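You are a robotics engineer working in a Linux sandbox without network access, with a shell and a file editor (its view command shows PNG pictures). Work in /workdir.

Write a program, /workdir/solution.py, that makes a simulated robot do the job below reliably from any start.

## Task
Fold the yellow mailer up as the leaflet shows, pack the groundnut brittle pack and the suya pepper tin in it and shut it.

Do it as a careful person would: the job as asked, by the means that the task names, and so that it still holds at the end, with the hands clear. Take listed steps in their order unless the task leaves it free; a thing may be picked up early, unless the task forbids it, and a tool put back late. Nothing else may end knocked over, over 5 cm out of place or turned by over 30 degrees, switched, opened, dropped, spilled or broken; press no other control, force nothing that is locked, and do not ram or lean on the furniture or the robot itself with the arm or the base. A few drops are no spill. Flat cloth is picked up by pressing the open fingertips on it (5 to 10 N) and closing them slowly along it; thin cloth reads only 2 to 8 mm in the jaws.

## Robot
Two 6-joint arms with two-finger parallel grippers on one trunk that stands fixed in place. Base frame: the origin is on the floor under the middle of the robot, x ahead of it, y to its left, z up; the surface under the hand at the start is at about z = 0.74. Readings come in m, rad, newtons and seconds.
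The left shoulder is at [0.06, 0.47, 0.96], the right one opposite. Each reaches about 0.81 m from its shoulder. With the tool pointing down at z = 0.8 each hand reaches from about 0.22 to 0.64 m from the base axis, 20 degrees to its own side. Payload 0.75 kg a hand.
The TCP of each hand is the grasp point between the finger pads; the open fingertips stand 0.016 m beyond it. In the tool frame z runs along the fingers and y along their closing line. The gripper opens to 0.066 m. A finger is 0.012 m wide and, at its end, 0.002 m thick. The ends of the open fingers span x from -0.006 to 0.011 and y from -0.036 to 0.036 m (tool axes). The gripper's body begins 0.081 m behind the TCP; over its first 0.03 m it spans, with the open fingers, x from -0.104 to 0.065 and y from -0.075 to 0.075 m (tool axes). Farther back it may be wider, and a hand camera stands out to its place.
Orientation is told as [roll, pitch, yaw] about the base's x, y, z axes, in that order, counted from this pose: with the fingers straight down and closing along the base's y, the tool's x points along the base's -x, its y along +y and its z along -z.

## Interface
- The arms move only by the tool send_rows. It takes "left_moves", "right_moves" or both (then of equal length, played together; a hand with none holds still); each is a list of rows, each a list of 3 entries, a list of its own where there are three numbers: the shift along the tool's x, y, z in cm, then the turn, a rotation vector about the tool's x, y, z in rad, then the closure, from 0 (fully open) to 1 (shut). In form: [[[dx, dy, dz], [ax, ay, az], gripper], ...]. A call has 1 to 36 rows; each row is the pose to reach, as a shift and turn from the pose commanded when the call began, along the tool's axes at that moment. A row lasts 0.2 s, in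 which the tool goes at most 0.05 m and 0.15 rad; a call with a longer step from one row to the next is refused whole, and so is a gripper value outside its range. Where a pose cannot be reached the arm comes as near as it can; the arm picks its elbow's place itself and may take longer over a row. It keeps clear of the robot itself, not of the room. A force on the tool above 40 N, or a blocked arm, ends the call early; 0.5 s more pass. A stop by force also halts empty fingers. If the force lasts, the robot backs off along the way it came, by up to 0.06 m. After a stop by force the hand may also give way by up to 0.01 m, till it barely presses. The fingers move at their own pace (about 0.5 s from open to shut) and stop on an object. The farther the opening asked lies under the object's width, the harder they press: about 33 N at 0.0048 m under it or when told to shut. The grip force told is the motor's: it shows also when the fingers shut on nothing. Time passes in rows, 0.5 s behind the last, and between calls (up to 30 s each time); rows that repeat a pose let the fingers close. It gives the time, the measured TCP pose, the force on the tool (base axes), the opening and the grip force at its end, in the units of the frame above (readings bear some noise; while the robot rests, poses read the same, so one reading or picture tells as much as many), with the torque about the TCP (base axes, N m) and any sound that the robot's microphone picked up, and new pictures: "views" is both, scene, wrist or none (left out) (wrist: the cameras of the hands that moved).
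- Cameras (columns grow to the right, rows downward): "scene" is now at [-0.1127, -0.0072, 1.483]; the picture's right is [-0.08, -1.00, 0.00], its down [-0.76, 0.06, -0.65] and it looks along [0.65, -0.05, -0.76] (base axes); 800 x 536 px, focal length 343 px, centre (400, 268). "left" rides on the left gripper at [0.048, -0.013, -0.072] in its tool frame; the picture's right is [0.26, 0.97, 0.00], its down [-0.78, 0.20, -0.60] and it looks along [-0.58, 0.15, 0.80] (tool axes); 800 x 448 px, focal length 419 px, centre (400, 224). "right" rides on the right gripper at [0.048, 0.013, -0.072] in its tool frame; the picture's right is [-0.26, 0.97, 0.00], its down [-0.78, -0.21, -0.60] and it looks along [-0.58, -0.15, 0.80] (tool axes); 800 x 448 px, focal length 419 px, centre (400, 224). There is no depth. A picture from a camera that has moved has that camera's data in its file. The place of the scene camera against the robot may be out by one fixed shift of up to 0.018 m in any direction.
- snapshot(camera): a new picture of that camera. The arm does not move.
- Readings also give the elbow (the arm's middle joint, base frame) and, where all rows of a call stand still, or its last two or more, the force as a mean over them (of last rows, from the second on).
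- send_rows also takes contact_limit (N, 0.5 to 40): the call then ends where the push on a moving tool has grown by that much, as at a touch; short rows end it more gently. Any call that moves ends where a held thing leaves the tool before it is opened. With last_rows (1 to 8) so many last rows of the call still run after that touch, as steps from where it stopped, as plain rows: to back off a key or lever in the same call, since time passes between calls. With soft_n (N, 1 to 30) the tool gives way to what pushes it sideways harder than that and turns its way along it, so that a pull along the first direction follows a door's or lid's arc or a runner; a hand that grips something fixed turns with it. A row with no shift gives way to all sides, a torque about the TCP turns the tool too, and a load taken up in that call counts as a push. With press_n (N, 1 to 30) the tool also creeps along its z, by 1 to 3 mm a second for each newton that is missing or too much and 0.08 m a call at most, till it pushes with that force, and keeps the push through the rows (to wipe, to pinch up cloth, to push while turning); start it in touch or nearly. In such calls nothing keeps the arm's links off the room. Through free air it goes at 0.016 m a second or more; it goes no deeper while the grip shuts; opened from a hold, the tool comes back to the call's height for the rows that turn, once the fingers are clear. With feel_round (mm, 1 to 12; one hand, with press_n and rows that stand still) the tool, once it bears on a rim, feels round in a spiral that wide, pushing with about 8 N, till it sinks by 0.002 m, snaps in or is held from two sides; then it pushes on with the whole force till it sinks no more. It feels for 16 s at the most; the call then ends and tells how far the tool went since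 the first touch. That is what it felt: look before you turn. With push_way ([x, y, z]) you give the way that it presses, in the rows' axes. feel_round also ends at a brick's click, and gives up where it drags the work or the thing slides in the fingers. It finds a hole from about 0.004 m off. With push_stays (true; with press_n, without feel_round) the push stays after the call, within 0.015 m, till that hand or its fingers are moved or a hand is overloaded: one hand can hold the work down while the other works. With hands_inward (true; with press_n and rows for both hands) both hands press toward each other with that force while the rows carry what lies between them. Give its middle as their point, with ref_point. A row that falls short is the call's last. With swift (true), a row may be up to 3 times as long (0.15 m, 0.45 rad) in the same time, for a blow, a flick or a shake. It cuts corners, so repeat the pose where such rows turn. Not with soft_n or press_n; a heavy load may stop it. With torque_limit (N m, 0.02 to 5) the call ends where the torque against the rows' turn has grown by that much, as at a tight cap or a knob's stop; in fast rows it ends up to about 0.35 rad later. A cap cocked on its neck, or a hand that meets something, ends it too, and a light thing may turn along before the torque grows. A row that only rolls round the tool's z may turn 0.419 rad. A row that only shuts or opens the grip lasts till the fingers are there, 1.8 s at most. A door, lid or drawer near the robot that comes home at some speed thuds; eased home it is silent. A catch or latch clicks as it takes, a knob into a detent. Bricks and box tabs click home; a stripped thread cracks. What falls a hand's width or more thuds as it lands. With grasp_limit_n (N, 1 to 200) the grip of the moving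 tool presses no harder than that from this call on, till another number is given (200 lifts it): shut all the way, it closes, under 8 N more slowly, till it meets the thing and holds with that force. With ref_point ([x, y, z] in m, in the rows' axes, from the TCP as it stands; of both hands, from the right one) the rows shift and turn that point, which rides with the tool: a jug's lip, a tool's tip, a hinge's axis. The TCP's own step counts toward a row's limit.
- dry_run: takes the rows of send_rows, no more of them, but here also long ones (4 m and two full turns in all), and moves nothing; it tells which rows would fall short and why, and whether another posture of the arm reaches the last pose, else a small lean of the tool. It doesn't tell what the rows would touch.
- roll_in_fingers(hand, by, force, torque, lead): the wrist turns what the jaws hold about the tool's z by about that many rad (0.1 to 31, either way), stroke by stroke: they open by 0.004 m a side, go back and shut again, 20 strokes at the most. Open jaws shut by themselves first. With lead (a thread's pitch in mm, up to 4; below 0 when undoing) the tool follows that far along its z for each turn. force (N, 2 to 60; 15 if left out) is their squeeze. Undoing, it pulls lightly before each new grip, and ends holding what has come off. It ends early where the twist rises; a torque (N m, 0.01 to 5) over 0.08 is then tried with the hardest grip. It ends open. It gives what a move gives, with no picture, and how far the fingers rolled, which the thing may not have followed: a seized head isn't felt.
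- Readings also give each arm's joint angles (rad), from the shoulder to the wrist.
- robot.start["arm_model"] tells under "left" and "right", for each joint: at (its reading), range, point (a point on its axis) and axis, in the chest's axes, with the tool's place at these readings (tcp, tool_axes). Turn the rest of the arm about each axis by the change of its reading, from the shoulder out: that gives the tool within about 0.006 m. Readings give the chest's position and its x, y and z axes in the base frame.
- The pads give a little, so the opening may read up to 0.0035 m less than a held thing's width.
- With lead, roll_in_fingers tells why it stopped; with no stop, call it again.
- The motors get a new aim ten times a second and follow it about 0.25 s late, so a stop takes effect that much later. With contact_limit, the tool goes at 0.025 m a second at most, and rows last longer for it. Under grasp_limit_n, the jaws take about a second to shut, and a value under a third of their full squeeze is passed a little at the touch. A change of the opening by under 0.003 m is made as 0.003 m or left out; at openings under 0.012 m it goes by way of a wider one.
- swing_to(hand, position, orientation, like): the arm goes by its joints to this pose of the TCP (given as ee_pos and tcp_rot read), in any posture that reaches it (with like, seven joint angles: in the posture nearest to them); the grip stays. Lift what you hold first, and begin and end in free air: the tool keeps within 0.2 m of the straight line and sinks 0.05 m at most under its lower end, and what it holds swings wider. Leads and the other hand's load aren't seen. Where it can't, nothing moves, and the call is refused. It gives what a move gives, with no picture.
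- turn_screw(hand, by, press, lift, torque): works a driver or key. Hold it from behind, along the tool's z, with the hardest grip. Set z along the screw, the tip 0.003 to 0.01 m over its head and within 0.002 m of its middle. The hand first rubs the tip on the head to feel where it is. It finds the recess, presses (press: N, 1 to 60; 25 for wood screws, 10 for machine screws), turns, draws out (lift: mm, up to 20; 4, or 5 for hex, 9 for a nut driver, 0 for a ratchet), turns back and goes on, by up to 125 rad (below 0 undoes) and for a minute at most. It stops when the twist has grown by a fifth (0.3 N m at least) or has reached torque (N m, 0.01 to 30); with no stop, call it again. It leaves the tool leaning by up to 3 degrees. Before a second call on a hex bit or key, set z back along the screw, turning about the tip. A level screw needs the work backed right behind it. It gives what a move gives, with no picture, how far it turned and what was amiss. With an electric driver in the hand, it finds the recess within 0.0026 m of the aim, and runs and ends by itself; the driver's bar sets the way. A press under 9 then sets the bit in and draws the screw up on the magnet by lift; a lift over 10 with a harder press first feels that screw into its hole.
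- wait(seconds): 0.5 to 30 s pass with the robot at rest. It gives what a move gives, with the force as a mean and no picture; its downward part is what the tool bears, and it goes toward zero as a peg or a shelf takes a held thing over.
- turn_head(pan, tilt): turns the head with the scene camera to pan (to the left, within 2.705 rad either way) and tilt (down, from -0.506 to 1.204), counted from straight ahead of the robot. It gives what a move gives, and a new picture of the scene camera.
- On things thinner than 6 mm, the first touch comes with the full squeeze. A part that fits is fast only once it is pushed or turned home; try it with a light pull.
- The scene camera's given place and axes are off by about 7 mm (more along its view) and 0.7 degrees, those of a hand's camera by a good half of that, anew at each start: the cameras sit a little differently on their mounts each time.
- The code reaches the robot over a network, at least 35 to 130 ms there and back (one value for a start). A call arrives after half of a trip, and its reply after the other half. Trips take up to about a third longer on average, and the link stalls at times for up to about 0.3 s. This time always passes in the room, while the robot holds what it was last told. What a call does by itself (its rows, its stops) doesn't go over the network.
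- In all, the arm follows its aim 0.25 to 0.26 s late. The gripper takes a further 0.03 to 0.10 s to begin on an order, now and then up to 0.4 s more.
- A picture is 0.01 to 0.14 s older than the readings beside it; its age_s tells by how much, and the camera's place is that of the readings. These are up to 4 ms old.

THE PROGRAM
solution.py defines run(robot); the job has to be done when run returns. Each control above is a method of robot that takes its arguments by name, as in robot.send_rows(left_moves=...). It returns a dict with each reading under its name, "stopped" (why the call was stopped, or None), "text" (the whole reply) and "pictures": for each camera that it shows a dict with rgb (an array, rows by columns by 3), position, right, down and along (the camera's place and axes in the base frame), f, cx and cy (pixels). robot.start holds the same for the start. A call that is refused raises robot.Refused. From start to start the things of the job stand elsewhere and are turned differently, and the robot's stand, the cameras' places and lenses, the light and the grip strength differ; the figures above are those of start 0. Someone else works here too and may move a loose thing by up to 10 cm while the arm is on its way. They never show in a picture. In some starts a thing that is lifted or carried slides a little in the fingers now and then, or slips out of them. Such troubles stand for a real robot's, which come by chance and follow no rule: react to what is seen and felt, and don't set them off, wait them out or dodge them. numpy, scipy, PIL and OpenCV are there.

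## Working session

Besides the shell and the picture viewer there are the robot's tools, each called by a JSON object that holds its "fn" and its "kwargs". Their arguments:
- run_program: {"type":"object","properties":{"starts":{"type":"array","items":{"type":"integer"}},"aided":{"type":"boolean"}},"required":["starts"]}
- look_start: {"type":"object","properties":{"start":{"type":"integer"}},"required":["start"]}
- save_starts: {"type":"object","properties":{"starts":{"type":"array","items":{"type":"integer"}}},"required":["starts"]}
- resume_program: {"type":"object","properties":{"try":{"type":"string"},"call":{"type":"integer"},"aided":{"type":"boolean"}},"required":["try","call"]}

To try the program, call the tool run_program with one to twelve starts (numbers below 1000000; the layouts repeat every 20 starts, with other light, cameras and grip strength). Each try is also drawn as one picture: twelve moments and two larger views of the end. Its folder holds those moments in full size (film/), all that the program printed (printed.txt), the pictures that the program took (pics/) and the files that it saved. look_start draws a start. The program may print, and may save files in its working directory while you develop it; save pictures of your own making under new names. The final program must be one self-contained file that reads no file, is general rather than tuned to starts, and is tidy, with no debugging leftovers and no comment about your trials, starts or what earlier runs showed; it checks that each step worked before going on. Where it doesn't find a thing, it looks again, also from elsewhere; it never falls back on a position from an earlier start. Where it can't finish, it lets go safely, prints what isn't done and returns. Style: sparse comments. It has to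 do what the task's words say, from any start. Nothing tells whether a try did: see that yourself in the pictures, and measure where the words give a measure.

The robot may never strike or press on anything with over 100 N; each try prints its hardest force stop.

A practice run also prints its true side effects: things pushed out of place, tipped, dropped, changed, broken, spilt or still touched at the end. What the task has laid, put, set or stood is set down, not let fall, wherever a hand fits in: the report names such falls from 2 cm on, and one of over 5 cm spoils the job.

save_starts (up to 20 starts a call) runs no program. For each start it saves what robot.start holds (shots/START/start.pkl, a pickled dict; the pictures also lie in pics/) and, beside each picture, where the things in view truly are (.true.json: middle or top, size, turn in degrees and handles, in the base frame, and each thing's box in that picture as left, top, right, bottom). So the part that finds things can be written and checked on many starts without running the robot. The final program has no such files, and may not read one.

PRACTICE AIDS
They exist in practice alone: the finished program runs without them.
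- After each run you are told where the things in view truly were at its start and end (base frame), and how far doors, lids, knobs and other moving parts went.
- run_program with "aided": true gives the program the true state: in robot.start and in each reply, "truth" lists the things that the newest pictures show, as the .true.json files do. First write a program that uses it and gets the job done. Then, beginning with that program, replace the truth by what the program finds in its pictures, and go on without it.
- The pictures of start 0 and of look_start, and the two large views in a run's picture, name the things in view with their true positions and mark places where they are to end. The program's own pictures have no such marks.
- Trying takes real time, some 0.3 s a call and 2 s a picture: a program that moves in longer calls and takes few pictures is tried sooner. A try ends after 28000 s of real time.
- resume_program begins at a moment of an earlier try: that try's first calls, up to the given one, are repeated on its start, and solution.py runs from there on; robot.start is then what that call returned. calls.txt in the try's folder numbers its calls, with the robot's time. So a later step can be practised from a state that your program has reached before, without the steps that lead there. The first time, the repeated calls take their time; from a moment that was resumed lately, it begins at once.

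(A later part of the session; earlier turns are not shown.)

```bash
cd /workdir && wc -l src/*.py && cat src/a_core.py
```

```text
  288 src/a_core.py
  172 src/b2_fit.py
   77 src/b3_goods.py
  283 src/b_vision.py
  141 src/c_task.py
  423 src/d_fold.py
  140 src/dbg.py
  325 src/e_pack.py
   26 src/f_run.py
 1875 total
"""Folds the mailer, packs the tin and the pack, and shuts it. Lengths are in mm, angles in degrees unless said."""
import re
from contextlib import suppress
from functools import partial
from itertools import product

import cv2
import numpy as np
from scipy.ndimage import map_coordinates
from scipy.optimize import least_squares
from scipy.spatial.transform import Rotation

TABLE = 740.0
CARD = 3.0
JOINTS = [0, 1, 3, 4, 5, 6]
DOWN = np.diag([-1.0, 1.0, -1.0])
X, Y, Z = np.eye(3)


class Failed(Exception):
    """The job cannot go on."""


class Stopped(Exception):
    """A step went wrong and has to be begun anew."""


def vec(*a):
    return np.array(a, float)


def unit(v):
    return np.asarray(v, float) / np.linalg.norm(v)


def rotm(v):
    return cv2.Rodrigues(np.asarray(v, float))[0]


def rotv(R):
    return Rotation.from_matrix(R).as_rotvec()


def turn(axis, degrees):
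    return rotm(np.radians(degrees) * unit(axis))


def sin(degrees):
    return np.sin(np.radians(degrees))


def cos(degrees):
    return np.cos(np.radians(degrees))


def tan(degrees):
    return np.tan(np.radians(degrees))


def nearest_rotation(M):
    u, _, v = np.linalg.svd(np.array(M, float))
    return u @ v


def axes(z, y):
    """Tool orientation with the fingers along z and their closing line as near to y as that allows."""
    z = unit(z)
    y = unit(y - z * np.dot(y, z))
    return np.column_stack([np.cross(y, z), y, z])


# ---------------------------------------------------------------- arms

TIP = vec(3, 0, 16)
OPEN_WIDTH = 66.0
STIFFNESS = vec(80, 280, 350, 55, 80, 14)
BODY = np.array([(x, y, z) for xs, ys, zs in (((-24, 24), (-75, 75), (-81, -112)), ((41, 63), (-25, 25), (-69, -91)),
                                              ((-104, -60), (-25, 25), (-105, -160))) for x in xs for y in ys for z in zs])
DECK = vec(172, 833)
POSTURE = vec(0.5, -0.1, 2.1, 0, 1.2, -0.3)


class Arm:
    """One arm: its kinematics, its calibration and what it was last told."""

    def __init__(self, name, start):
        model = start["arm_model"][name]
        chest = vec(0, 0, start["chest position"][2]) * 1000
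        self.name = name
        self.side = 1 if name == "left" else -1
        self.at = vec(*model["at"])[JOINTS]
        self.limits = np.array(model["range"])[JOINTS]
        self.points = np.array(model["point"])[JOINTS] * 1000 + chest
        self.axes = np.array([unit(a) for a in np.array(model["axis"])[JOINTS]])
        self.tool = vec(*model["tcp"]) * 1000 + chest, nearest_rotation(np.array(model["tool_axes"]).T)
        self.offset = np.zeros(6)
        self.rest_pose = vec(330, 330 * self.side, 930), turn(Z, -45 * self.side) @ DOWN
        self.finger = 0
        self.grip = 0.0
        self.lean = np.zeros(6)
        self.read(start)
        self.told, self.q, self.load = self.reading, self.joints, np.zeros(3)
        cam = start["pictures"][name]
        p, R = self.told
        self.mount = (nearest_rotation([cam["right"], cam["down"], cam["along"]]) @ R,
                      R.T @ (vec(*cam["position"]) * 1000 - p))

    def read(self, reply):
        self.joints = vec(*reply[self.name + "_joint angles"])[JOINTS]
        self.reading = (vec(*reply[self.name + "_ee_pos"]) * 1000,
                        Rotation.from_euler("xyz", reply[self.name + "_tcp_rot"]).as_matrix() @ DOWN)
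        self.width = reply[self.name + "_gripper_width"] * 1000

    @property
    def holds(self):
        return self.grip > 0.99 and self.width > 30

    def choose_finger(self, R, direction):
        """Works from now on with the finger that lies this way when the tool stands as R."""
        self.finger = np.sign(direction @ R[:, 1])

    def give_way(self):
        """After a stop the robot holds the pose that it has got to."""
        self.q, self.lean = self.joints + self.offset, np.zeros(6)
        self.told = self.order(self.q, np.zeros(3))

    def chain(self, q):
        R, t, points, spins = np.eye(3), np.zeros(3), [], []
        for axis, point, angle in zip(self.axes, self.points, q - self.at):
            points.append(R @ point + t)
            spins.append(R @ axis)
            Q = rotm(axis * angle)
            R, t = R @ Q, R @ (point - Q @ point) + t
        return R @ self.tool[0] + t, R @ self.tool[1], np.array(points), np.array(spins)

    def solve(self, p, R, q):
        q = np.array(q, float)
        for _ in range(40):
            p1, R1, points, spins = self.chain(q)
            miss = np.r_[p - p1, 200 * rotv(R @ R1.T)]
            if np.abs(miss).max() < 0.02:
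                break
            J = np.r_[np.cross(spins, p1 - points).T, 200 * spins.T]
            step = np.linalg.solve(J.T @ J + np.eye(6), J.T @ miss)
            q += step * min(1, 0.4 / np.abs(step).max())
        return q

    def tip(self, grip=None):
        """The working point in the tool's frame: the tip of one finger, or the middle between both."""
        return TIP + self.finger * (1 - (self.grip if grip is None else grip)) * OPEN_WIDTH / 2 * Y

    def pose(self, q=None):
        """Where the working point and the tool are at these true joint angles (as measured, if left out)."""
        p, R = self.chain(self.joints + self.offset if q is None else q)[:2]
        return p + R @ self.tip(), R

    @property
    def aim(self):
        return self.pose(self.q)

    def reach(self, p, R):
        """How far the wrist is from the shoulder with the fingertips at p."""
        return np.linalg.norm(p - 216 * R[:, 2] - self.points[1])

    def fits(self, p, R):
        """Whether the hand can stand so: within reach, and clear of the robot's own deck."""
        body = p + (BODY - TIP) @ R.T
        return self.reach(p, R) < 570 and np.linalg.norm(np.maximum(body[:, ::2] - DECK, 0), axis=1).min() > 13

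    def slanted(self, p):
        """Fingers down at p, leaning toward the arm's own side as far as the reach asks for."""
        out = (p - self.points[0]) * [1, 1, 0]
        lean = np.clip((np.linalg.norm(out) - 490) / 4, 20, 42)
        return axes(-unit(unit(-out) + Y * self.side) * sin(lean) - Z * cos(lean), Y)

    def oriented(self, heading, along, across):
        """Fingers down with the camera toward heading (from ahead to the arm's own side), leaning along and across that."""
        d = vec(cos(heading), self.side * sin(heading), 0)
        z = -(Z + tan(along) * d + tan(across) * np.cross(Z, d))
        return axes(z, np.cross(z, d))

    def camera(self, joints):
        p, R = self.chain(joints + self.offset)[:2]
        return self.mount[0] @ R.T, p + R @ self.mount[1]

    def order(self, q, load):
        """The pose to command so that the soft joints come to q and press with the given force."""
        p, R, points, spins = self.chain(q)
        lever = lambda j, c: np.cross(spins[j], c - points[j])[2] / 1000
        play = vec(.002, .003 + .025 * abs(lever(1, points[4])), .008, .003, .0035, .003)
        sag = -vec(0, .042 * lever(1, points[4]), .033 * lever(2, points[4]), .05 * lever(3, p), .012 * lever(4, p), 0)
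        self.lean = np.clip(self.lean + (q - self.q) / (0.25 * play), -1, 1)
        self.q, self.load = q, load
        torque = np.cross(spins, p + R @ TIP - points) @ load / 1000
        return self.chain(q - self.offset + play * self.lean - sag + torque / STIFFNESS)[:2]


class To:
    """A waypoint; what is left out stays as it was."""

    def __init__(self, p=None, R=None, grip=None, load=None):
        self.values = p, R, grip, load


def within_limits(rows):
    """Splits the steps that are too long for one row. Each arm's list begins with the pose that it has now."""
    out = {arm: [] for arm in rows}
    for i in range(1, min(map(len, rows.values()))):
        steps = {arm: (r[i][0] - r[i - 1][0], rotv(r[i][1] @ r[i - 1][1].T), r[i][2] - r[i - 1][2]) for arm, r in rows.items()}
        count = 1 + int(max(max(np.linalg.norm(shift) / 49.5, np.linalg.norm(spin) / 0.149) for shift, spin, _ in steps.values()))
        for arm, (shift, spin, closing) in steps.items():
            p, R, grip = rows[arm][i - 1]
            out[arm] += [(p + f * shift, rotm(f * spin) @ R, float(np.clip(grip + f * closing, 0, 1)))
                         for f in np.arange(1, count + 1) / count]
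    return out


class Rig:
    """Both arms and the calls that move them."""

    def __init__(self, robot):
        self.robot = robot
        self.left, self.right = self.arms = Arm("left", robot.start), Arm("right", robot.start)
        self.reply, self.pictures, self.clicks = robot.start, {}, 0

    def take(self, reply):
        self.reply, self.pictures = reply, dict(reply.get("pictures") or {})
        self.clicks += str(reply.get("heard")).count("click")
        for arm in self.arms:
            arm.read(reply)

    def swing(self, arm, p, R):
        """Goes to a pose by the joints, which also makes the commanded pose known again after a stop."""
        q = arm.solve(p - R @ arm.tip(), R, POSTURE)
        told = arm.chain(q - arm.offset)[:2]
        self.take(self.robot.swing_to(hand=arm.name, position=(told[0] / 1000).tolist(), like=np.insert(q, 2, 0).tolist(),
                                      orientation=Rotation.from_matrix(told[1] @ DOWN).as_euler("xyz").tolist()))
        arm.told, arm.q, arm.lean, arm.load = told, q, np.zeros(6), np.zeros(3)
        LOG.note(self, [arm])  #DBG

    def wait(self, seconds):
        if seconds:
            self.take(self.robot.wait(seconds=seconds))

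    def move(self, paths, step=25.0, swivel=6.5, rest=0, views="none", **options):
        """Leads the arms together through their waypoints, at so many mm and degrees a row."""
        rows = {arm: [] for arm in paths}
        now = {arm: (*arm.aim, arm.grip, arm.load) for arm in paths}
        for i in range(max(map(len, paths.values()))):
            goal = {arm: tuple(old if new is None else new for old, new in zip(now[arm], path[i].values))
                    if i < len(path) else now[arm] for arm, path in paths.items()}
            spin = {arm: rotv(goal[arm][1] @ now[arm][1].T) for arm in paths}
            count = 1
            for arm in paths:
                angle = np.linalg.norm(spin[arm])
                way = np.linalg.norm(goal[arm][0] - now[arm][0]) + angle * np.linalg.norm(arm.tip())
                way += abs(goal[arm][2] - now[arm][2]) * 25
                way += np.linalg.norm(goal[arm][3] - now[arm][3]) * 2
                count = max(count, int(np.ceil(max(way / step, np.degrees(angle) / swivel) - 1e-3)))
            for arm in paths:
                for f in np.arange(1, count + 1) / count:
                    p, grip, load = (now[arm][k] + f * (goal[arm][k] - now[arm][k]) for k in (0, 2, 3))
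                    R = rotm(spin[arm] * f) @ now[arm][1]
                    q = arm.solve(p - R @ arm.tip(grip), R, arm.q)
                    LOG.reach(arm, q, p - R @ arm.tip(grip), R, grip)  #DBG
                    rows[arm].append((*arm.order(q, load), float(np.clip(grip, 0, 1))))
            now = goal
        rows = within_limits({arm: [(*arm.told, arm.grip)] + rows[arm] + rows[arm][-1:] * rest for arm in paths})
        total = min(map(len, rows.values()))
        for first in range(0, total, 36):
            moves = {}
            for arm in paths:
                p0, R0 = arm.told
                moves[arm.name + "_moves"] = [[(R0.T @ (p - p0) / 10).tolist(), rotv(R0.T @ R).tolist(), grip]
                                              for p, R, grip in rows[arm][first:first + 36]]
                *arm.told, arm.grip = rows[arm][first:first + 36][-1]
            if first + 36 >= total and views != "none":
                options["views"] = views
            self.take(self.robot.send_rows(**moves, **options))
            LOG.note(self, list(paths))  #DBG
            short = [arm for arm in paths if re.search(arm.name + r" hand out of reach.*short by (?!0\.0 m)", self.reply["text"])]
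            if self.reply["stopped"] or short:
                for arm in self.arms if self.reply["stopped"] else short:
                    arm.give_way()
                raise Stopped(self.reply["stopped"] or "out of reach")

    def go(self, arm, *waypoints, **options):
        self.move({arm: waypoints}, **options)
```

```bash
cd /workdir && cat src/d_fold.py
```

```text
# ---------------------------------------------------------------- folding the tray

BLANK_PLACE = vec(354, 0, -90)
TRAY_PLACE = vec(362, 0, -90)


class Hinge:
    """A crease that lies on the table: a point of it, and the way that its panel lies from it when flat."""

    def __init__(self, point, out):
        self.point, self.out = vec(*point, CARD / 2), out

    def radial(self, angle):
        return self.out * cos(angle) + Z * sin(angle)

    def normal(self, angle):
        return self.radial(angle + 90)

    def at(self, angle, radius, behind=CARD / 2):
        return self.point + radius * self.radial(angle) - behind * self.normal(angle)


class Folder(Watcher):
    """The steps from the flat blank to the open tray."""

    def __init__(self, robot):
        super().__init__(robot)
        self.rolled = set()

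    def choose_place(self):
        """The best place to work at that keeps the blank clear of the leaflet."""
        distances = leaflet_distances(self.scene())
        rim = edge_samples(BLANK, 8.0)[0]
        rim = np.c_[rim, np.zeros(len(rim))]

        def cost(place):
            return np.sum(((place.values - BLANK_PLACE) / [6, 20, 5]) ** 2) + max(0, 15 - distances(place.points(rim)).min())

        places = (Place(*(BLANK_PLACE + [x, y, yaw])) for x in (-8, -4, 0) for y in range(-60, 61, 10) for yaw in range(-8, 9, 2))
        return min(places, key=cost)

    def lies_at(self, goal, slack=1.0):
        return (np.abs(self.box.values - goal.values) < slack * vec(7, 12, 3)).all()

    def slide(self, goal):
        """Both hands press on the flat blank and slide it toward the goal."""
        start = self.box
        change = (goal.values - start.values) * [1.12, 1.12, 1.2]
        change /= max(1, abs(change[2]) / 40, np.linalg.norm(change[:2]) / 190)
        places = [Place(*(start.values + f * change)) for f in np.linspace(0, 1, 7)]
        tracks = {}
        for arm in self.arms:
            def cost(track):
                reach = np.linalg.norm((track - arm.points[0])[:, :2], axis=1).max()
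                return max(reach, 480) + 4 * max(0, 275 - track[:, 0].min())

            spots = ((131, 0), (122, 90), (122, -90), (112, 185)) if self.angles["front wall"] < 10 else ((185, 0), (185, 30))
            track = min((np.array([place.at(-arm.side * x, y, 4.5) for place in places]) for x, y in spots), key=cost)
            tracks[arm] = [(p, arm.slanted(p)) for p in track]
        self.move({arm: [To(track[0][0] + 60 * Z, track[0][1], 1.0), To(track[0][0] + 8 * Z)] for arm, track in tracks.items()},
                  step=40, swivel=8, views="scene")
        self.confirm()
        self.move({arm: [To(track[0][0]), To(load=-10 * Z)] for arm, track in tracks.items()}, step=6)
        paths = {}
        for arm, track in tracks.items():
            pull = 3 * unit(track[-1][0] - track[0][0] + 1e-3) * min(1, np.linalg.norm(track[-1][0] - track[0][0]) / 15)
            paths[arm] = [To(load=pull - 10 * Z)] + [To(*pose) for pose in track[1:]]
        self.move(paths, step=10, rest=2)
        self.box = Place(*(start.values + change / 1.15))
        self.move({arm: [To(load=0 * Z), To(arm.aim[0] + 30 * Z)] for arm in self.arms}, step=20)

    def straighten(self, slack=1.8):
        """Brings the mailer to its place of work, as long as both side flaps lie flat."""
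        if max(self.angles[arm.name + " outer wall"] for arm in self.arms) < 10:
            self.until(lambda: self.lies_at(self.goal, slack), {}, self.slide, self.goal, tries=8)

    def place_blank(self):
        self.goal = self.choose_place()
        LOG("goal", self.goal.values)  #DBG
        self.straighten(1.0)

    def pin(self, arm, x, y, force, lean, via=(30, 0, 125)):
        """Holds the mailer down on the table with the shut fingertips."""
        at, way, hand = self.frame(arm)
        arm.finger = 0
        self.go(arm, To(at(x, y, 12) + way(via), hand(*lean), 1.0), step=40, swivel=8, views="both")
        self.confirm()
        self.go(arm, To(at(x, y, 12)), step=35)
        self.go(arm, To(at(x, y, 4.5)), To(load=-force * Z), step=6)

    def unpin(self, arm):
        p, R = arm.aim
        self.go(arm, To(load=0 * Z), To(p + 15 * Z), To(p - 130 * R[:, 2]), step=30)

    def pinch_card(self, *arms):
        self.move({arm: [To(grip=1.0)] for arm in arms}, rest=3)
        if not all(0.8 < arm.width < 6 for arm in arms):
            raise Stopped("the card is not in the fingers")

    def catch_edge(self, arm, x, y):
        """Sets the outer finger against a flat panel's edge, so that a quick lift takes the edge along by friction."""
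        at, way, hand = self.frame(arm)
        arm.choose_finger(hand(10, 0, -90), way(X))
        over = [To(at(x + 7, y, 120), hand(10, 0, -90), 0.0, 0 * Z)] if arm.aim[0][2] > TABLE + 60 else []
        self.go(arm, *over, To(at(x + 7, y, 8), hand(10, 0, -90)), step=35, swivel=8)
        self.go(arm, To(at(x + 7, y, 0)), To(load=-3 * Z), To(at(x, y, 0)), To(load=way(-6, 0, -3)), step=4, rest=1)

    def pry_front_ear(self, arm):
        at, way, _ = self.frame(arm)
        hinge, name = Hinge((95, -86), X), arm.name + " front ear"
        for _ in range(4):
            self.catch_edge(arm, 148.8, -86)
            self.go(arm, *[To(at(hinge.at(a, 53.8)), load=-6 * way(hinge.radial(a))) for a in (20, 40)], step=48)
            self.go(arm, To(load=0 * Z), To(at(hinge.at(40, 64))), To(at(159, -86, 35)), step=15, views="both")
            self.look({name: (-3, 36)})
            if self.angles[name] > 9:
                return
        raise Stopped("the ear does not come up")

    def raise_front_wall(self, arm, other):
        """The wall's crease is too stiff to be pried, so a finger goes in under its ear and lifts it from below."""
        self.straighten()
        at, way, _ = self.frame(arm)
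        hinge, back = Hinge((0, -59), -Y), vec(sin(58) * cos(16), sin(58) * sin(16), cos(58))
        tool = lambda a: axes(-way(back), -arm.side * way(hinge.normal(a)))
        under = lambda a, x: at(hinge.at(a, 50) + x * X)
        push = lambda a, up, inward: way(up * hinge.normal(a) - inward * X)
        self.pin(other, -10, -35, 20, (32, 17, 180))
        if self.angles["front wall"] < 22:
            if self.angles[arm.name + " front ear"] < 9:
                self.pry_front_ear(arm)
            arm.finger = arm.side
            self.go(arm, To(at(162, -90, 35), tool(0), 0.0), To(at(160, -90, 6)))
            self.go(arm, To(at(140, -97, 5)), To(at(104, -108, 5)), step=10)
            self.go(arm, To(at(96, -109, 4.5), load=push(0, 4, 5)), To(at(88, -109, 7), load=push(0, 7, 8)),
                    To(under(15, 84), tool(15), load=push(15, 7, 4)), step=5, rest=1)
            self.angles["front wall"], steps = 45, (30, 45, 60, 75, 90)
            self.move({arm: [To(under(a, 82), tool(a), load=push(a, 4, 2)) for a in steps],
                       other: [To(load=way(0, -3 * sin(a), -20)) for a in steps]}, step=9, rest=1)
            self.go(arm, To(under(70, 82), tool(70), load=0 * Z), To(under(50, 82), tool(50)), To(under(33, 86), tool(40)),
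                    To(under(28, 100) + 30 * way(back)), To(under(28, 175) + 10 * Z), step=18)
        arm.finger, wall = arm.side, self.angles["front wall"]
        on_ear = lambda x, behind: at(hinge.at(wall, 42, behind) + x * X)
        self.go(arm, To(on_ear(172, -45), tool(wall), 0.0), To(on_ear(134, -28)), swivel=8)
        self.go(arm, To(on_ear(132, 10), load=push(wall, -1, 0)), step=10, rest=2)
        self.go(arm, To(on_ear(136, -25), load=0 * Z), To(on_ear(170, -60)))
        self.angles.update({"front wall": wall - 10, arm.name + " front ear": 5})
        self.unpin(other)

    def crease_front_wall(self, arm, other):
        """Folds the wall far over and holds it there, so that it springs back no farther than upright."""
        self.straighten()
        at, way, hand = self.frame(arm)
        hinge = Hinge((24, -59), -Y)
        self.pin(other, -15, 74, 15, (36, 8, 180), via=(40, -10, 100))
        wall = min(self.angles["front wall"], 80)
        before = at(hinge.at(wall, 64, 16) - 8 * Y)
        self.go(arm, To(vec(*before[:2], TABLE + 120), hand(12, 5, -90), 1.0), To(before), step=30, swivel=8)
        self.angles.update({"front wall": 90, "left front ear": -10, "right front ear": -10})
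        course = ((wall, 64, 16, 1), (max(wall, 60), 57, 13, 3), (85, 49, 8, 4), (105, 50, 5, 6), (125, 52, 4, 6), (140, 52, 3, 6), (152, 52, 2, 7))
        self.move({arm: [To(at(hinge.at(a, r, behind)), hand(15, -15, -90) if a > 90 else None, load=force * way(hinge.normal(a)))
                         for a, r, behind, force in course],
                   other: [To(load=way(0, -4 * sin(a), -15)) for a, *_ in course]}, step=6, rest=2)
        self.wait(20)
        LOG.snap(self)  #DBG
        self.go(arm, *[To(at(hinge.at(a, 54, 6)), load=0 * Z) for a in (135, 110, 90, 70)],
                To(at(hinge.at(70, 104))), step=18)
        self.unpin(other)

    def near_and_far(self):
        """The arms, the one that reaches the back wall better first."""
        return sorted(self.arms, key=lambda arm: np.linalg.norm(self.box.at(0, 90, 0) - arm.points[1]))

    def front_wall(self):
        arm, other = self.arms[::-1] if self.box.values[2] > -91 else self.arms
        ear = arm.name + " front ear"
        self.until(lambda: self.angles["front wall"] > 22 and self.angles[ear] < 11, {"front wall": (0, 70), ear: (-15, 60)},
                   self.raise_front_wall, arm, other, tries=5)
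        unsure = {"front wall": (22, 112), ear: (-45, 10), other.name + " front ear": (-45, 5)}
        self.until(lambda: self.angles["front wall"] > 81, unsure, self.crease_front_wall, *self.near_and_far()[::-1], tries=3)

    def clamp_front_wall(self, arm):
        """Straddles the front wall, presses its foot on the table and grips it upright."""
        at, way, hand = self.frame(arm)
        R = hand(20, -2, 180)
        top = lambda: at(35, -59 - 45 * cos(self.angles["front wall"]), 45)
        self.go(arm, To(top() - 70 * R[:, 2] + 20 * Z, R, 0.45), step=40, swivel=8, views="both")
        self.confirm()
        self.go(arm, To(top() - 15 * R[:, 2]), step=35)
        self.go(arm, To(at(42, -60, 25)), To(at(35, -59.5, 10), grip=0.86), step=12, rest=2)
        self.go(arm, To(at(35, -59.5, 4.5)), To(load=-18 * Z), To(grip=1.0), step=6, rest=2)

    def crease_front_ear(self, arm, seconds):
        """One finger leads the ear round, and both then press it flat against the wall."""
        at, way, hand = self.frame(arm)
        arm.choose_finger(hand(20, 0, 180), way(Y))
        start = min(-38, self.angles[arm.name + " front ear"] - 28)
        x, y = 95 + 47 * cos(start), -59 + 47 * sin(start)
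        self.go(arm, To(at(x + 28, y, 110), hand(20, 0, 180), 0.21), To(at(x, y, 25)), step=35, swivel=8)
        self.angles[arm.name + " front ear"] = 90
        self.go(arm, To(at(132, -86, 25)), To(at(130, -62, 25)), To(at(120, -35, 25)), To(at(98, -18, 25), load=way(-X)), To(at(72, -24, 25)),
                To(at(62, -36, 25), load=-1.5 * way(Y)), step=12, rest=1)
        self.go(arm, To(at(62, -53, 25), grip=0.85, load=0 * Z), step=12, rest=4)
        self.wait(seconds)
        self.go(arm, To(at(62, -36, 25), grip=0.21), To(at(75, -22, 25)), To(at(100, -18, 25)), To(at(118, -22, 25)),
                To(at(150, -22, 110)), step=18)

    def crease_back_ear(self, arm, seconds):
        """Pries the ear up and folds it flat onto the back wall, which still lies on the table."""
        at, way, hand = self.frame(arm)
        hinge = Hinge((95, 86), X)
        self.catch_edge(arm, 148.8, 86)
        self.angles[arm.name + " back ear"] = 90
        self.go(arm, *[To(at(hinge.at(a, 53.8)), load=-6 * way(hinge.radial(a))) for a in (20, 40)],
                To(at(hinge.at(58, 45)), hand(16, 0, -90), load=-3 * way(X)),
                To(at(hinge.at(80, 39)), hand(22, 0, -90), load=1.5 * way(hinge.normal(80))), step=48, swivel=8.5)
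        self.go(arm, *[To(at(hinge.at(a, 36)), load=2 * way(hinge.normal(a))) for a in (105, 130, 150, 168)], step=12, rest=3)
        self.wait(seconds)
        self.go(arm, *[To(at(hinge.at(a, 37)), load=0 * Z) for a in (150, 125, 100, 75)],
                To(at(hinge.at(72, 40) + [20, 0, 100])), step=18)

    def crease_ears(self, arm, other):
        self.straighten()
        self.clamp_front_wall(other)
        for name, crease in ((arm.name + " front ear", self.crease_front_ear), (arm.name + " back ear", self.crease_back_ear)):
            if self.angles[name] < 82:
                crease(arm, 15 * (self.angles[name] > 60))
        p, R = other.aim
        self.go(other, To(load=0 * Z), To(grip=0.6), step=10, rest=2)
        self.go(other, To(p + 6 * Z), To(p - 130 * R[:, 2]))

    def ears(self):
        for arm, other in ((self.right, self.left), (self.left, self.right)):
            ears = {arm.name + " front ear": (-45, 120), arm.name + " back ear": (0, 120)}
            self.until(lambda: min(self.angles[ear] for ear in ears) >= 82, {**ears, "front wall": (70, 105)},
                       self.crease_ears, arm, other, tries=5)

    def raise_back_wall(self, arm):
        """Takes the wall up by its ear, in several grasps, and stays there pressing the mailer on the table."""
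        at, way, hand = self.frame(arm)
        spot = lambda a: at(Hinge((95, 59), Y).at(a, 33, -36))
        for grasp in range(6):
            start = self.angles["back wall"]
            lean = next(a for a in np.arange(min(61 - start, 18), -40, -1) if arm.fits(spot(start) + 35 * Z, hand(0, a, 90)))
            tool = lambda a: hand(0, lean + start - a, 90)
            end = next((a for a in np.arange(94, start + 40, -1) if a - start < lean + 52 and arm.fits(spot(a), tool(a))), start + 40)
            last = end == 94
            if not grasp:
                self.go(arm, To(spot(start) + way(25, -10, 85), hand(12, lean - 10, 90), 0.6), step=35, swivel=8)
            self.go(arm, To(spot(start) + 35 * Z, tool(start), 0.6, 0 * Z), To(spot(start)), step=25, swivel=8)
            self.pinch_card(arm)
            self.go(arm, *[To(spot(a), tool(a), load=3 * unit(spot(a + 1) - spot(a)) - 3 * Z) for a in np.linspace(start, end, 5)[1:]],
                    step=8, swivel=4, rest=1)
            if last:
                self.angles["back wall"] = 92
                return self.go(arm, To(load=-18 * Z), step=8, rest=1)
            self.wait(15 * (grasp > 1))
            sprung = 0.53 * end - 8
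            self.go(arm, *[To(spot(a), tool(a), load=0 * Z) for a in np.linspace(end, sprung + 3, 3)[1:]], step=12)
            self.go(arm, To(grip=0.6), rest=2)
            self.go(arm, To(spot(sprung) + 40 * Z), views="scene")
            self.angles["back wall"] = sprung
            self.look({"back wall": (sprung - 25, sprung + 20)})
        raise Stopped("the back wall does not stay up")

    def nod(self, arm, degrees, force):
        """Turns the hand that holds the back wall about that wall's crease."""
        (p, R), pivot, Q = arm.aim, self.box.at(0, 59, CARD / 2), turn(self.box.R @ X, degrees)
        self.go(arm, To(pivot + Q @ (p - pivot), Q @ R, load=-force * Z), step=10, rest=1)

    def bend_lid_back(self, arm):
        """Upright, the lid and its wings would stand in the way of the side walls."""
        at, way, hand = self.frame(arm)
        spot = lambda a, before=1.5: at(30, 57 + 158 * sin(a) - before * cos(a), 66 + 158 * cos(a) + before * sin(a))
        self.go(arm, To(spot(0, 40) + 60 * way(X), hand(15, -42, 90), 1.0, 0 * Z), To(spot(0, 25)), step=35, swivel=8)
        self.go(arm, *[To(spot(a), load=2.5 * unit(spot(a + 1) - spot(a))) for a in np.linspace(0, 32, 4)], step=14, rest=2)
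        self.go(arm, To(spot(10), load=0 * Z), To(spot(0, 35)), To(spot(0, 40) + 120 * way(X)), step=30)
        self.angles["lid"] = -14

    def pry_side(self, arm):
        """Bends the side flap's end up a little."""
        at, way, _ = self.frame(arm)
        top, inner = arm.name + " wall top", arm.name + " inner wall"
        for _ in range(4):
            if self.angles[top] + self.angles[inner] > 8:
                return
            self.catch_edge(arm, 232.5, 0)
            self.go(arm, To(at(230.7, 0, 23), load=way(-6, 0, -1)), To(at(226, 0, 42), load=way(-5, 0, -2)), step=48)
            LOG.snap(self)  #DBG
            self.go(arm, To(load=0 * Z), To(at(252, 0, 40)), step=15, views="both")
            self.angles[top] = 5
            self.look({inner: (-8, 45), arm.name + " outer wall": (0, 20)})
        raise Stopped("the side flap does not come up")

    def raise_side(self, arm):
        """A finger goes in under the side flap and stands it against the ears, which leaves it half open."""
        at, way, hand = self.frame(arm)
        name, hinge = arm.name + " outer wall", Hinge((98.2, 0), X)
        LOG.mark(self, "flap_" + arm.name)  #DBG
        if self.angles[name] > 22:
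            return
        self.pry_side(arm)
        arm.choose_finger(hand(56, 0, -90), way(X))
        self.go(arm, To(at(256, 0, 45), hand(56, 0, -90), 0.0), To(at(246, 0, 5)), swivel=8)
        self.go(arm, To(at(216, 0, 5)), step=8, rest=1)
        LOG.snap(self)  #DBG
        self.go(arm, To(at(hinge.at(12, 117, 0))), To(at(hinge.at(25, 113, 0))), step=12)
        LOG.snap(self)  #DBG
        self.go(arm, To(at(hinge.at(45, 108, 0))), To(at(hinge.at(65, 108, 0)), hand(45, 0, -90)), To(at(108, 0, 112)),
                To(at(85, 0, 113), load=-3 * way(X)), step=15, rest=1)
        LOG.snap(self)  #DBG
        self.go(arm, To(at(108, 0, 112), load=0 * Z), To(at(148, 0, 100)), To(at(185, 0, 85)), To(at(250, 0, 80)), views="both")
        self.angles[name] = 42
        self.look({name: (0, 70)})
        if self.angles[name] < 22:
            raise Stopped("the side flap does not stay up")

    def roll_side(self, arm, holder=None):
        """The inner finger rolls the flap over the ears and down, which leaves the jaws astride the new wall."""
        at, way, hand = self.frame(arm)
        spot, push = lambda x, z: at(x, -5, z), lambda x, z: way(x, 0, z)
        arm.choose_finger(hand(45, 0, -90), -way(X))
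        self.go(arm, To(spot(250, 110), hand(45, 0, -90), 0.09), To(spot(228, 70)), step=30, swivel=8)
        self.go(arm, To(spot(178, 60)), To(spot(150, 72)), To(spot(125, 82)), To(spot(100, 85), load=push(-3, 0)), step=15, rest=1)
        self.go(arm, To(spot(88, 85), load=push(-7, -2)), To(spot(82, 80), load=push(-7, -6)), step=10, rest=1)
        self.go(arm, To(spot(83, 72), load=push(-3, -14)), step=8)
        if holder:
            self.nod(holder, -4.5, 5)
        self.go(arm, To(spot(82, 61), load=push(0, -15)), step=8, rest=2)
        self.wait(20)
        LOG.snap(self)  #DBG
        self.go(arm, To(spot(72, 57), hand(26, -11, -90), load=push(-3, -8)), To(spot(60, 49), hand(11, -24, -90), load=push(-1, -5)),
                To(spot(59, 36), hand(3, -28, -90), 0.2, push(0, -2)), To(spot(66, 24), hand(0, -28, -90), 0.4, push(0, -1)),
                To(spot(76, 12), grip=0.55, load=0 * Z), step=9, rest=2)
        self.angles.update({arm.name + " outer wall": 90, arm.name + " wall top": 82, arm.name + " inner wall": 97})

    def seat_tabs(self, arm, heard, holder=None):
        """Pinches the rolled wall, so that its tabs stand over the slots, and strokes it down till they click."""
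        at, _, hand = self.frame(arm)
        R = hand(0, -28, -90)
        arm.finger = 0
        LOG.mark(self, arm.name)  #DBG
        if arm.aim[0][2] > TABLE + 60:
            self.go(arm, To(at(92, -5, 17) - 110 * R[:, 2], R, 0.4), To(at(92, -5, 17)), swivel=8)
        for force in (6, 7, 8, 10, 12):
            if self.clicks > heard:
                break
            self.go(arm, To(at(93, -5, 17), grip=1.0), step=30, rest=5)
            LOG.side(arm, 'pinch')  #DBG
            self.go(arm, To(), rest=3, grasp_limit_n=5)
            self.go(arm, To(at(94, -5, 13), load=-force * Z), step=4, rest=2)
            LOG.side(arm, 'stroke')  #DBG
            self.go(arm, To(at(94, -5, 18), grip=0.68, load=0 * Z), step=8, rest=2, grasp_limit_n=200)
        if self.clicks > heard:
            self.rolled.add(arm)
        if holder:
            self.go(holder, To(load=0 * Z), To(grip=0.6), step=12, rest=2)
            self.go(holder, To(holder.aim[0] - 110 * holder.aim[1][:, 2]), step=30)
        self.go(arm, To(at(94, -5, 18) - 20 * R[:, 2], grip=0.55), To(at(94, -5, 18) - 95 * R[:, 2]), step=20)

    def first_side(self, arm, other):
        heard = self.clicks
        self.straighten()
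        self.pin(arm, 38, 24, 20, (20, -24, 90), via=(40, -50, 125))
        self.raise_back_wall(other)
        self.unpin(arm)
        if self.angles["lid"] > -8:
            self.rest(arm)
            self.bend_lid_back(arm)
        self.rest(arm, views="scene")
        self.look({"back wall": (80, 102), "lid": (-30, 6)})
        self.raise_side(arm)
        self.roll_side(arm, other)
        self.seat_tabs(arm, heard, other)

    def second_side(self, arm, other):
        heard = self.clicks
        self.pin(other, 43, 0, 16, (9, -9, 180), via=(15, -20, 125))
        self.raise_side(arm)
        self.roll_side(arm)
        self.seat_tabs(arm, heard)
        self.rest(arm)
        self.unpin(other)

    def roll_in(self, arm, other, step):
        def attempt():
            if self.angles[arm.name + " outer wall"] > 80:
                self.seat_tabs(arm, self.clicks)
            else:
                step(arm, other)
            if arm in self.rolled:
                unsure.clear()
                self.angles.update(dict.fromkeys(("front wall", "back wall", arm.name + " front ear", arm.name + " back ear"), 90))

        unsure = {"back wall": (0, 100), "lid": (-30, 6), arm.name + " outer wall": (0, 93), arm.name + " wall top": (0, 95),
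                  arm.name + " inner wall": (0, 110)}
        self.until(lambda: arm in self.rolled, unsure, attempt, tries=3)

    def back_and_side(self):
        self.roll_in(*self.near_and_far()[::-1], self.first_side)

    def other_side(self):
        self.place_tray()
        self.roll_in(*sorted(self.arms, key=lambda arm: arm in self.rolled), self.second_side)

    def shift_tray(self, arm, goal):
        """Takes the tray by a finished side wall and slides it."""
        at, _, hand = self.frame(arm)
        self.go(arm, To(at(94, -8, 115), hand(2, -22, -90), 0.5), step=35, swivel=8)
        self.go(arm, To(at(94, -8, 48)), step=20)
        self.go(arm, To(grip=1.0), rest=3)
        if not 4 < arm.width < 16:
            raise Stopped("the side wall is not in the fingers")
        self.box = goal
        self.go(arm, To(at(94, -8, 49), hand(2, -22, -90)), step=10, rest=2)
        self.go(arm, To(grip=0.5), rest=2)
        self.go(arm, To(at(94, -8, 115)))

    def place_tray(self):
        goal = Place(*TRAY_PLACE)
        self.until(lambda: self.lies_at(goal, 1.4), {}, self.shift_tray, max(self.arms, key=lambda arm: arm in self.rolled), goal)
```

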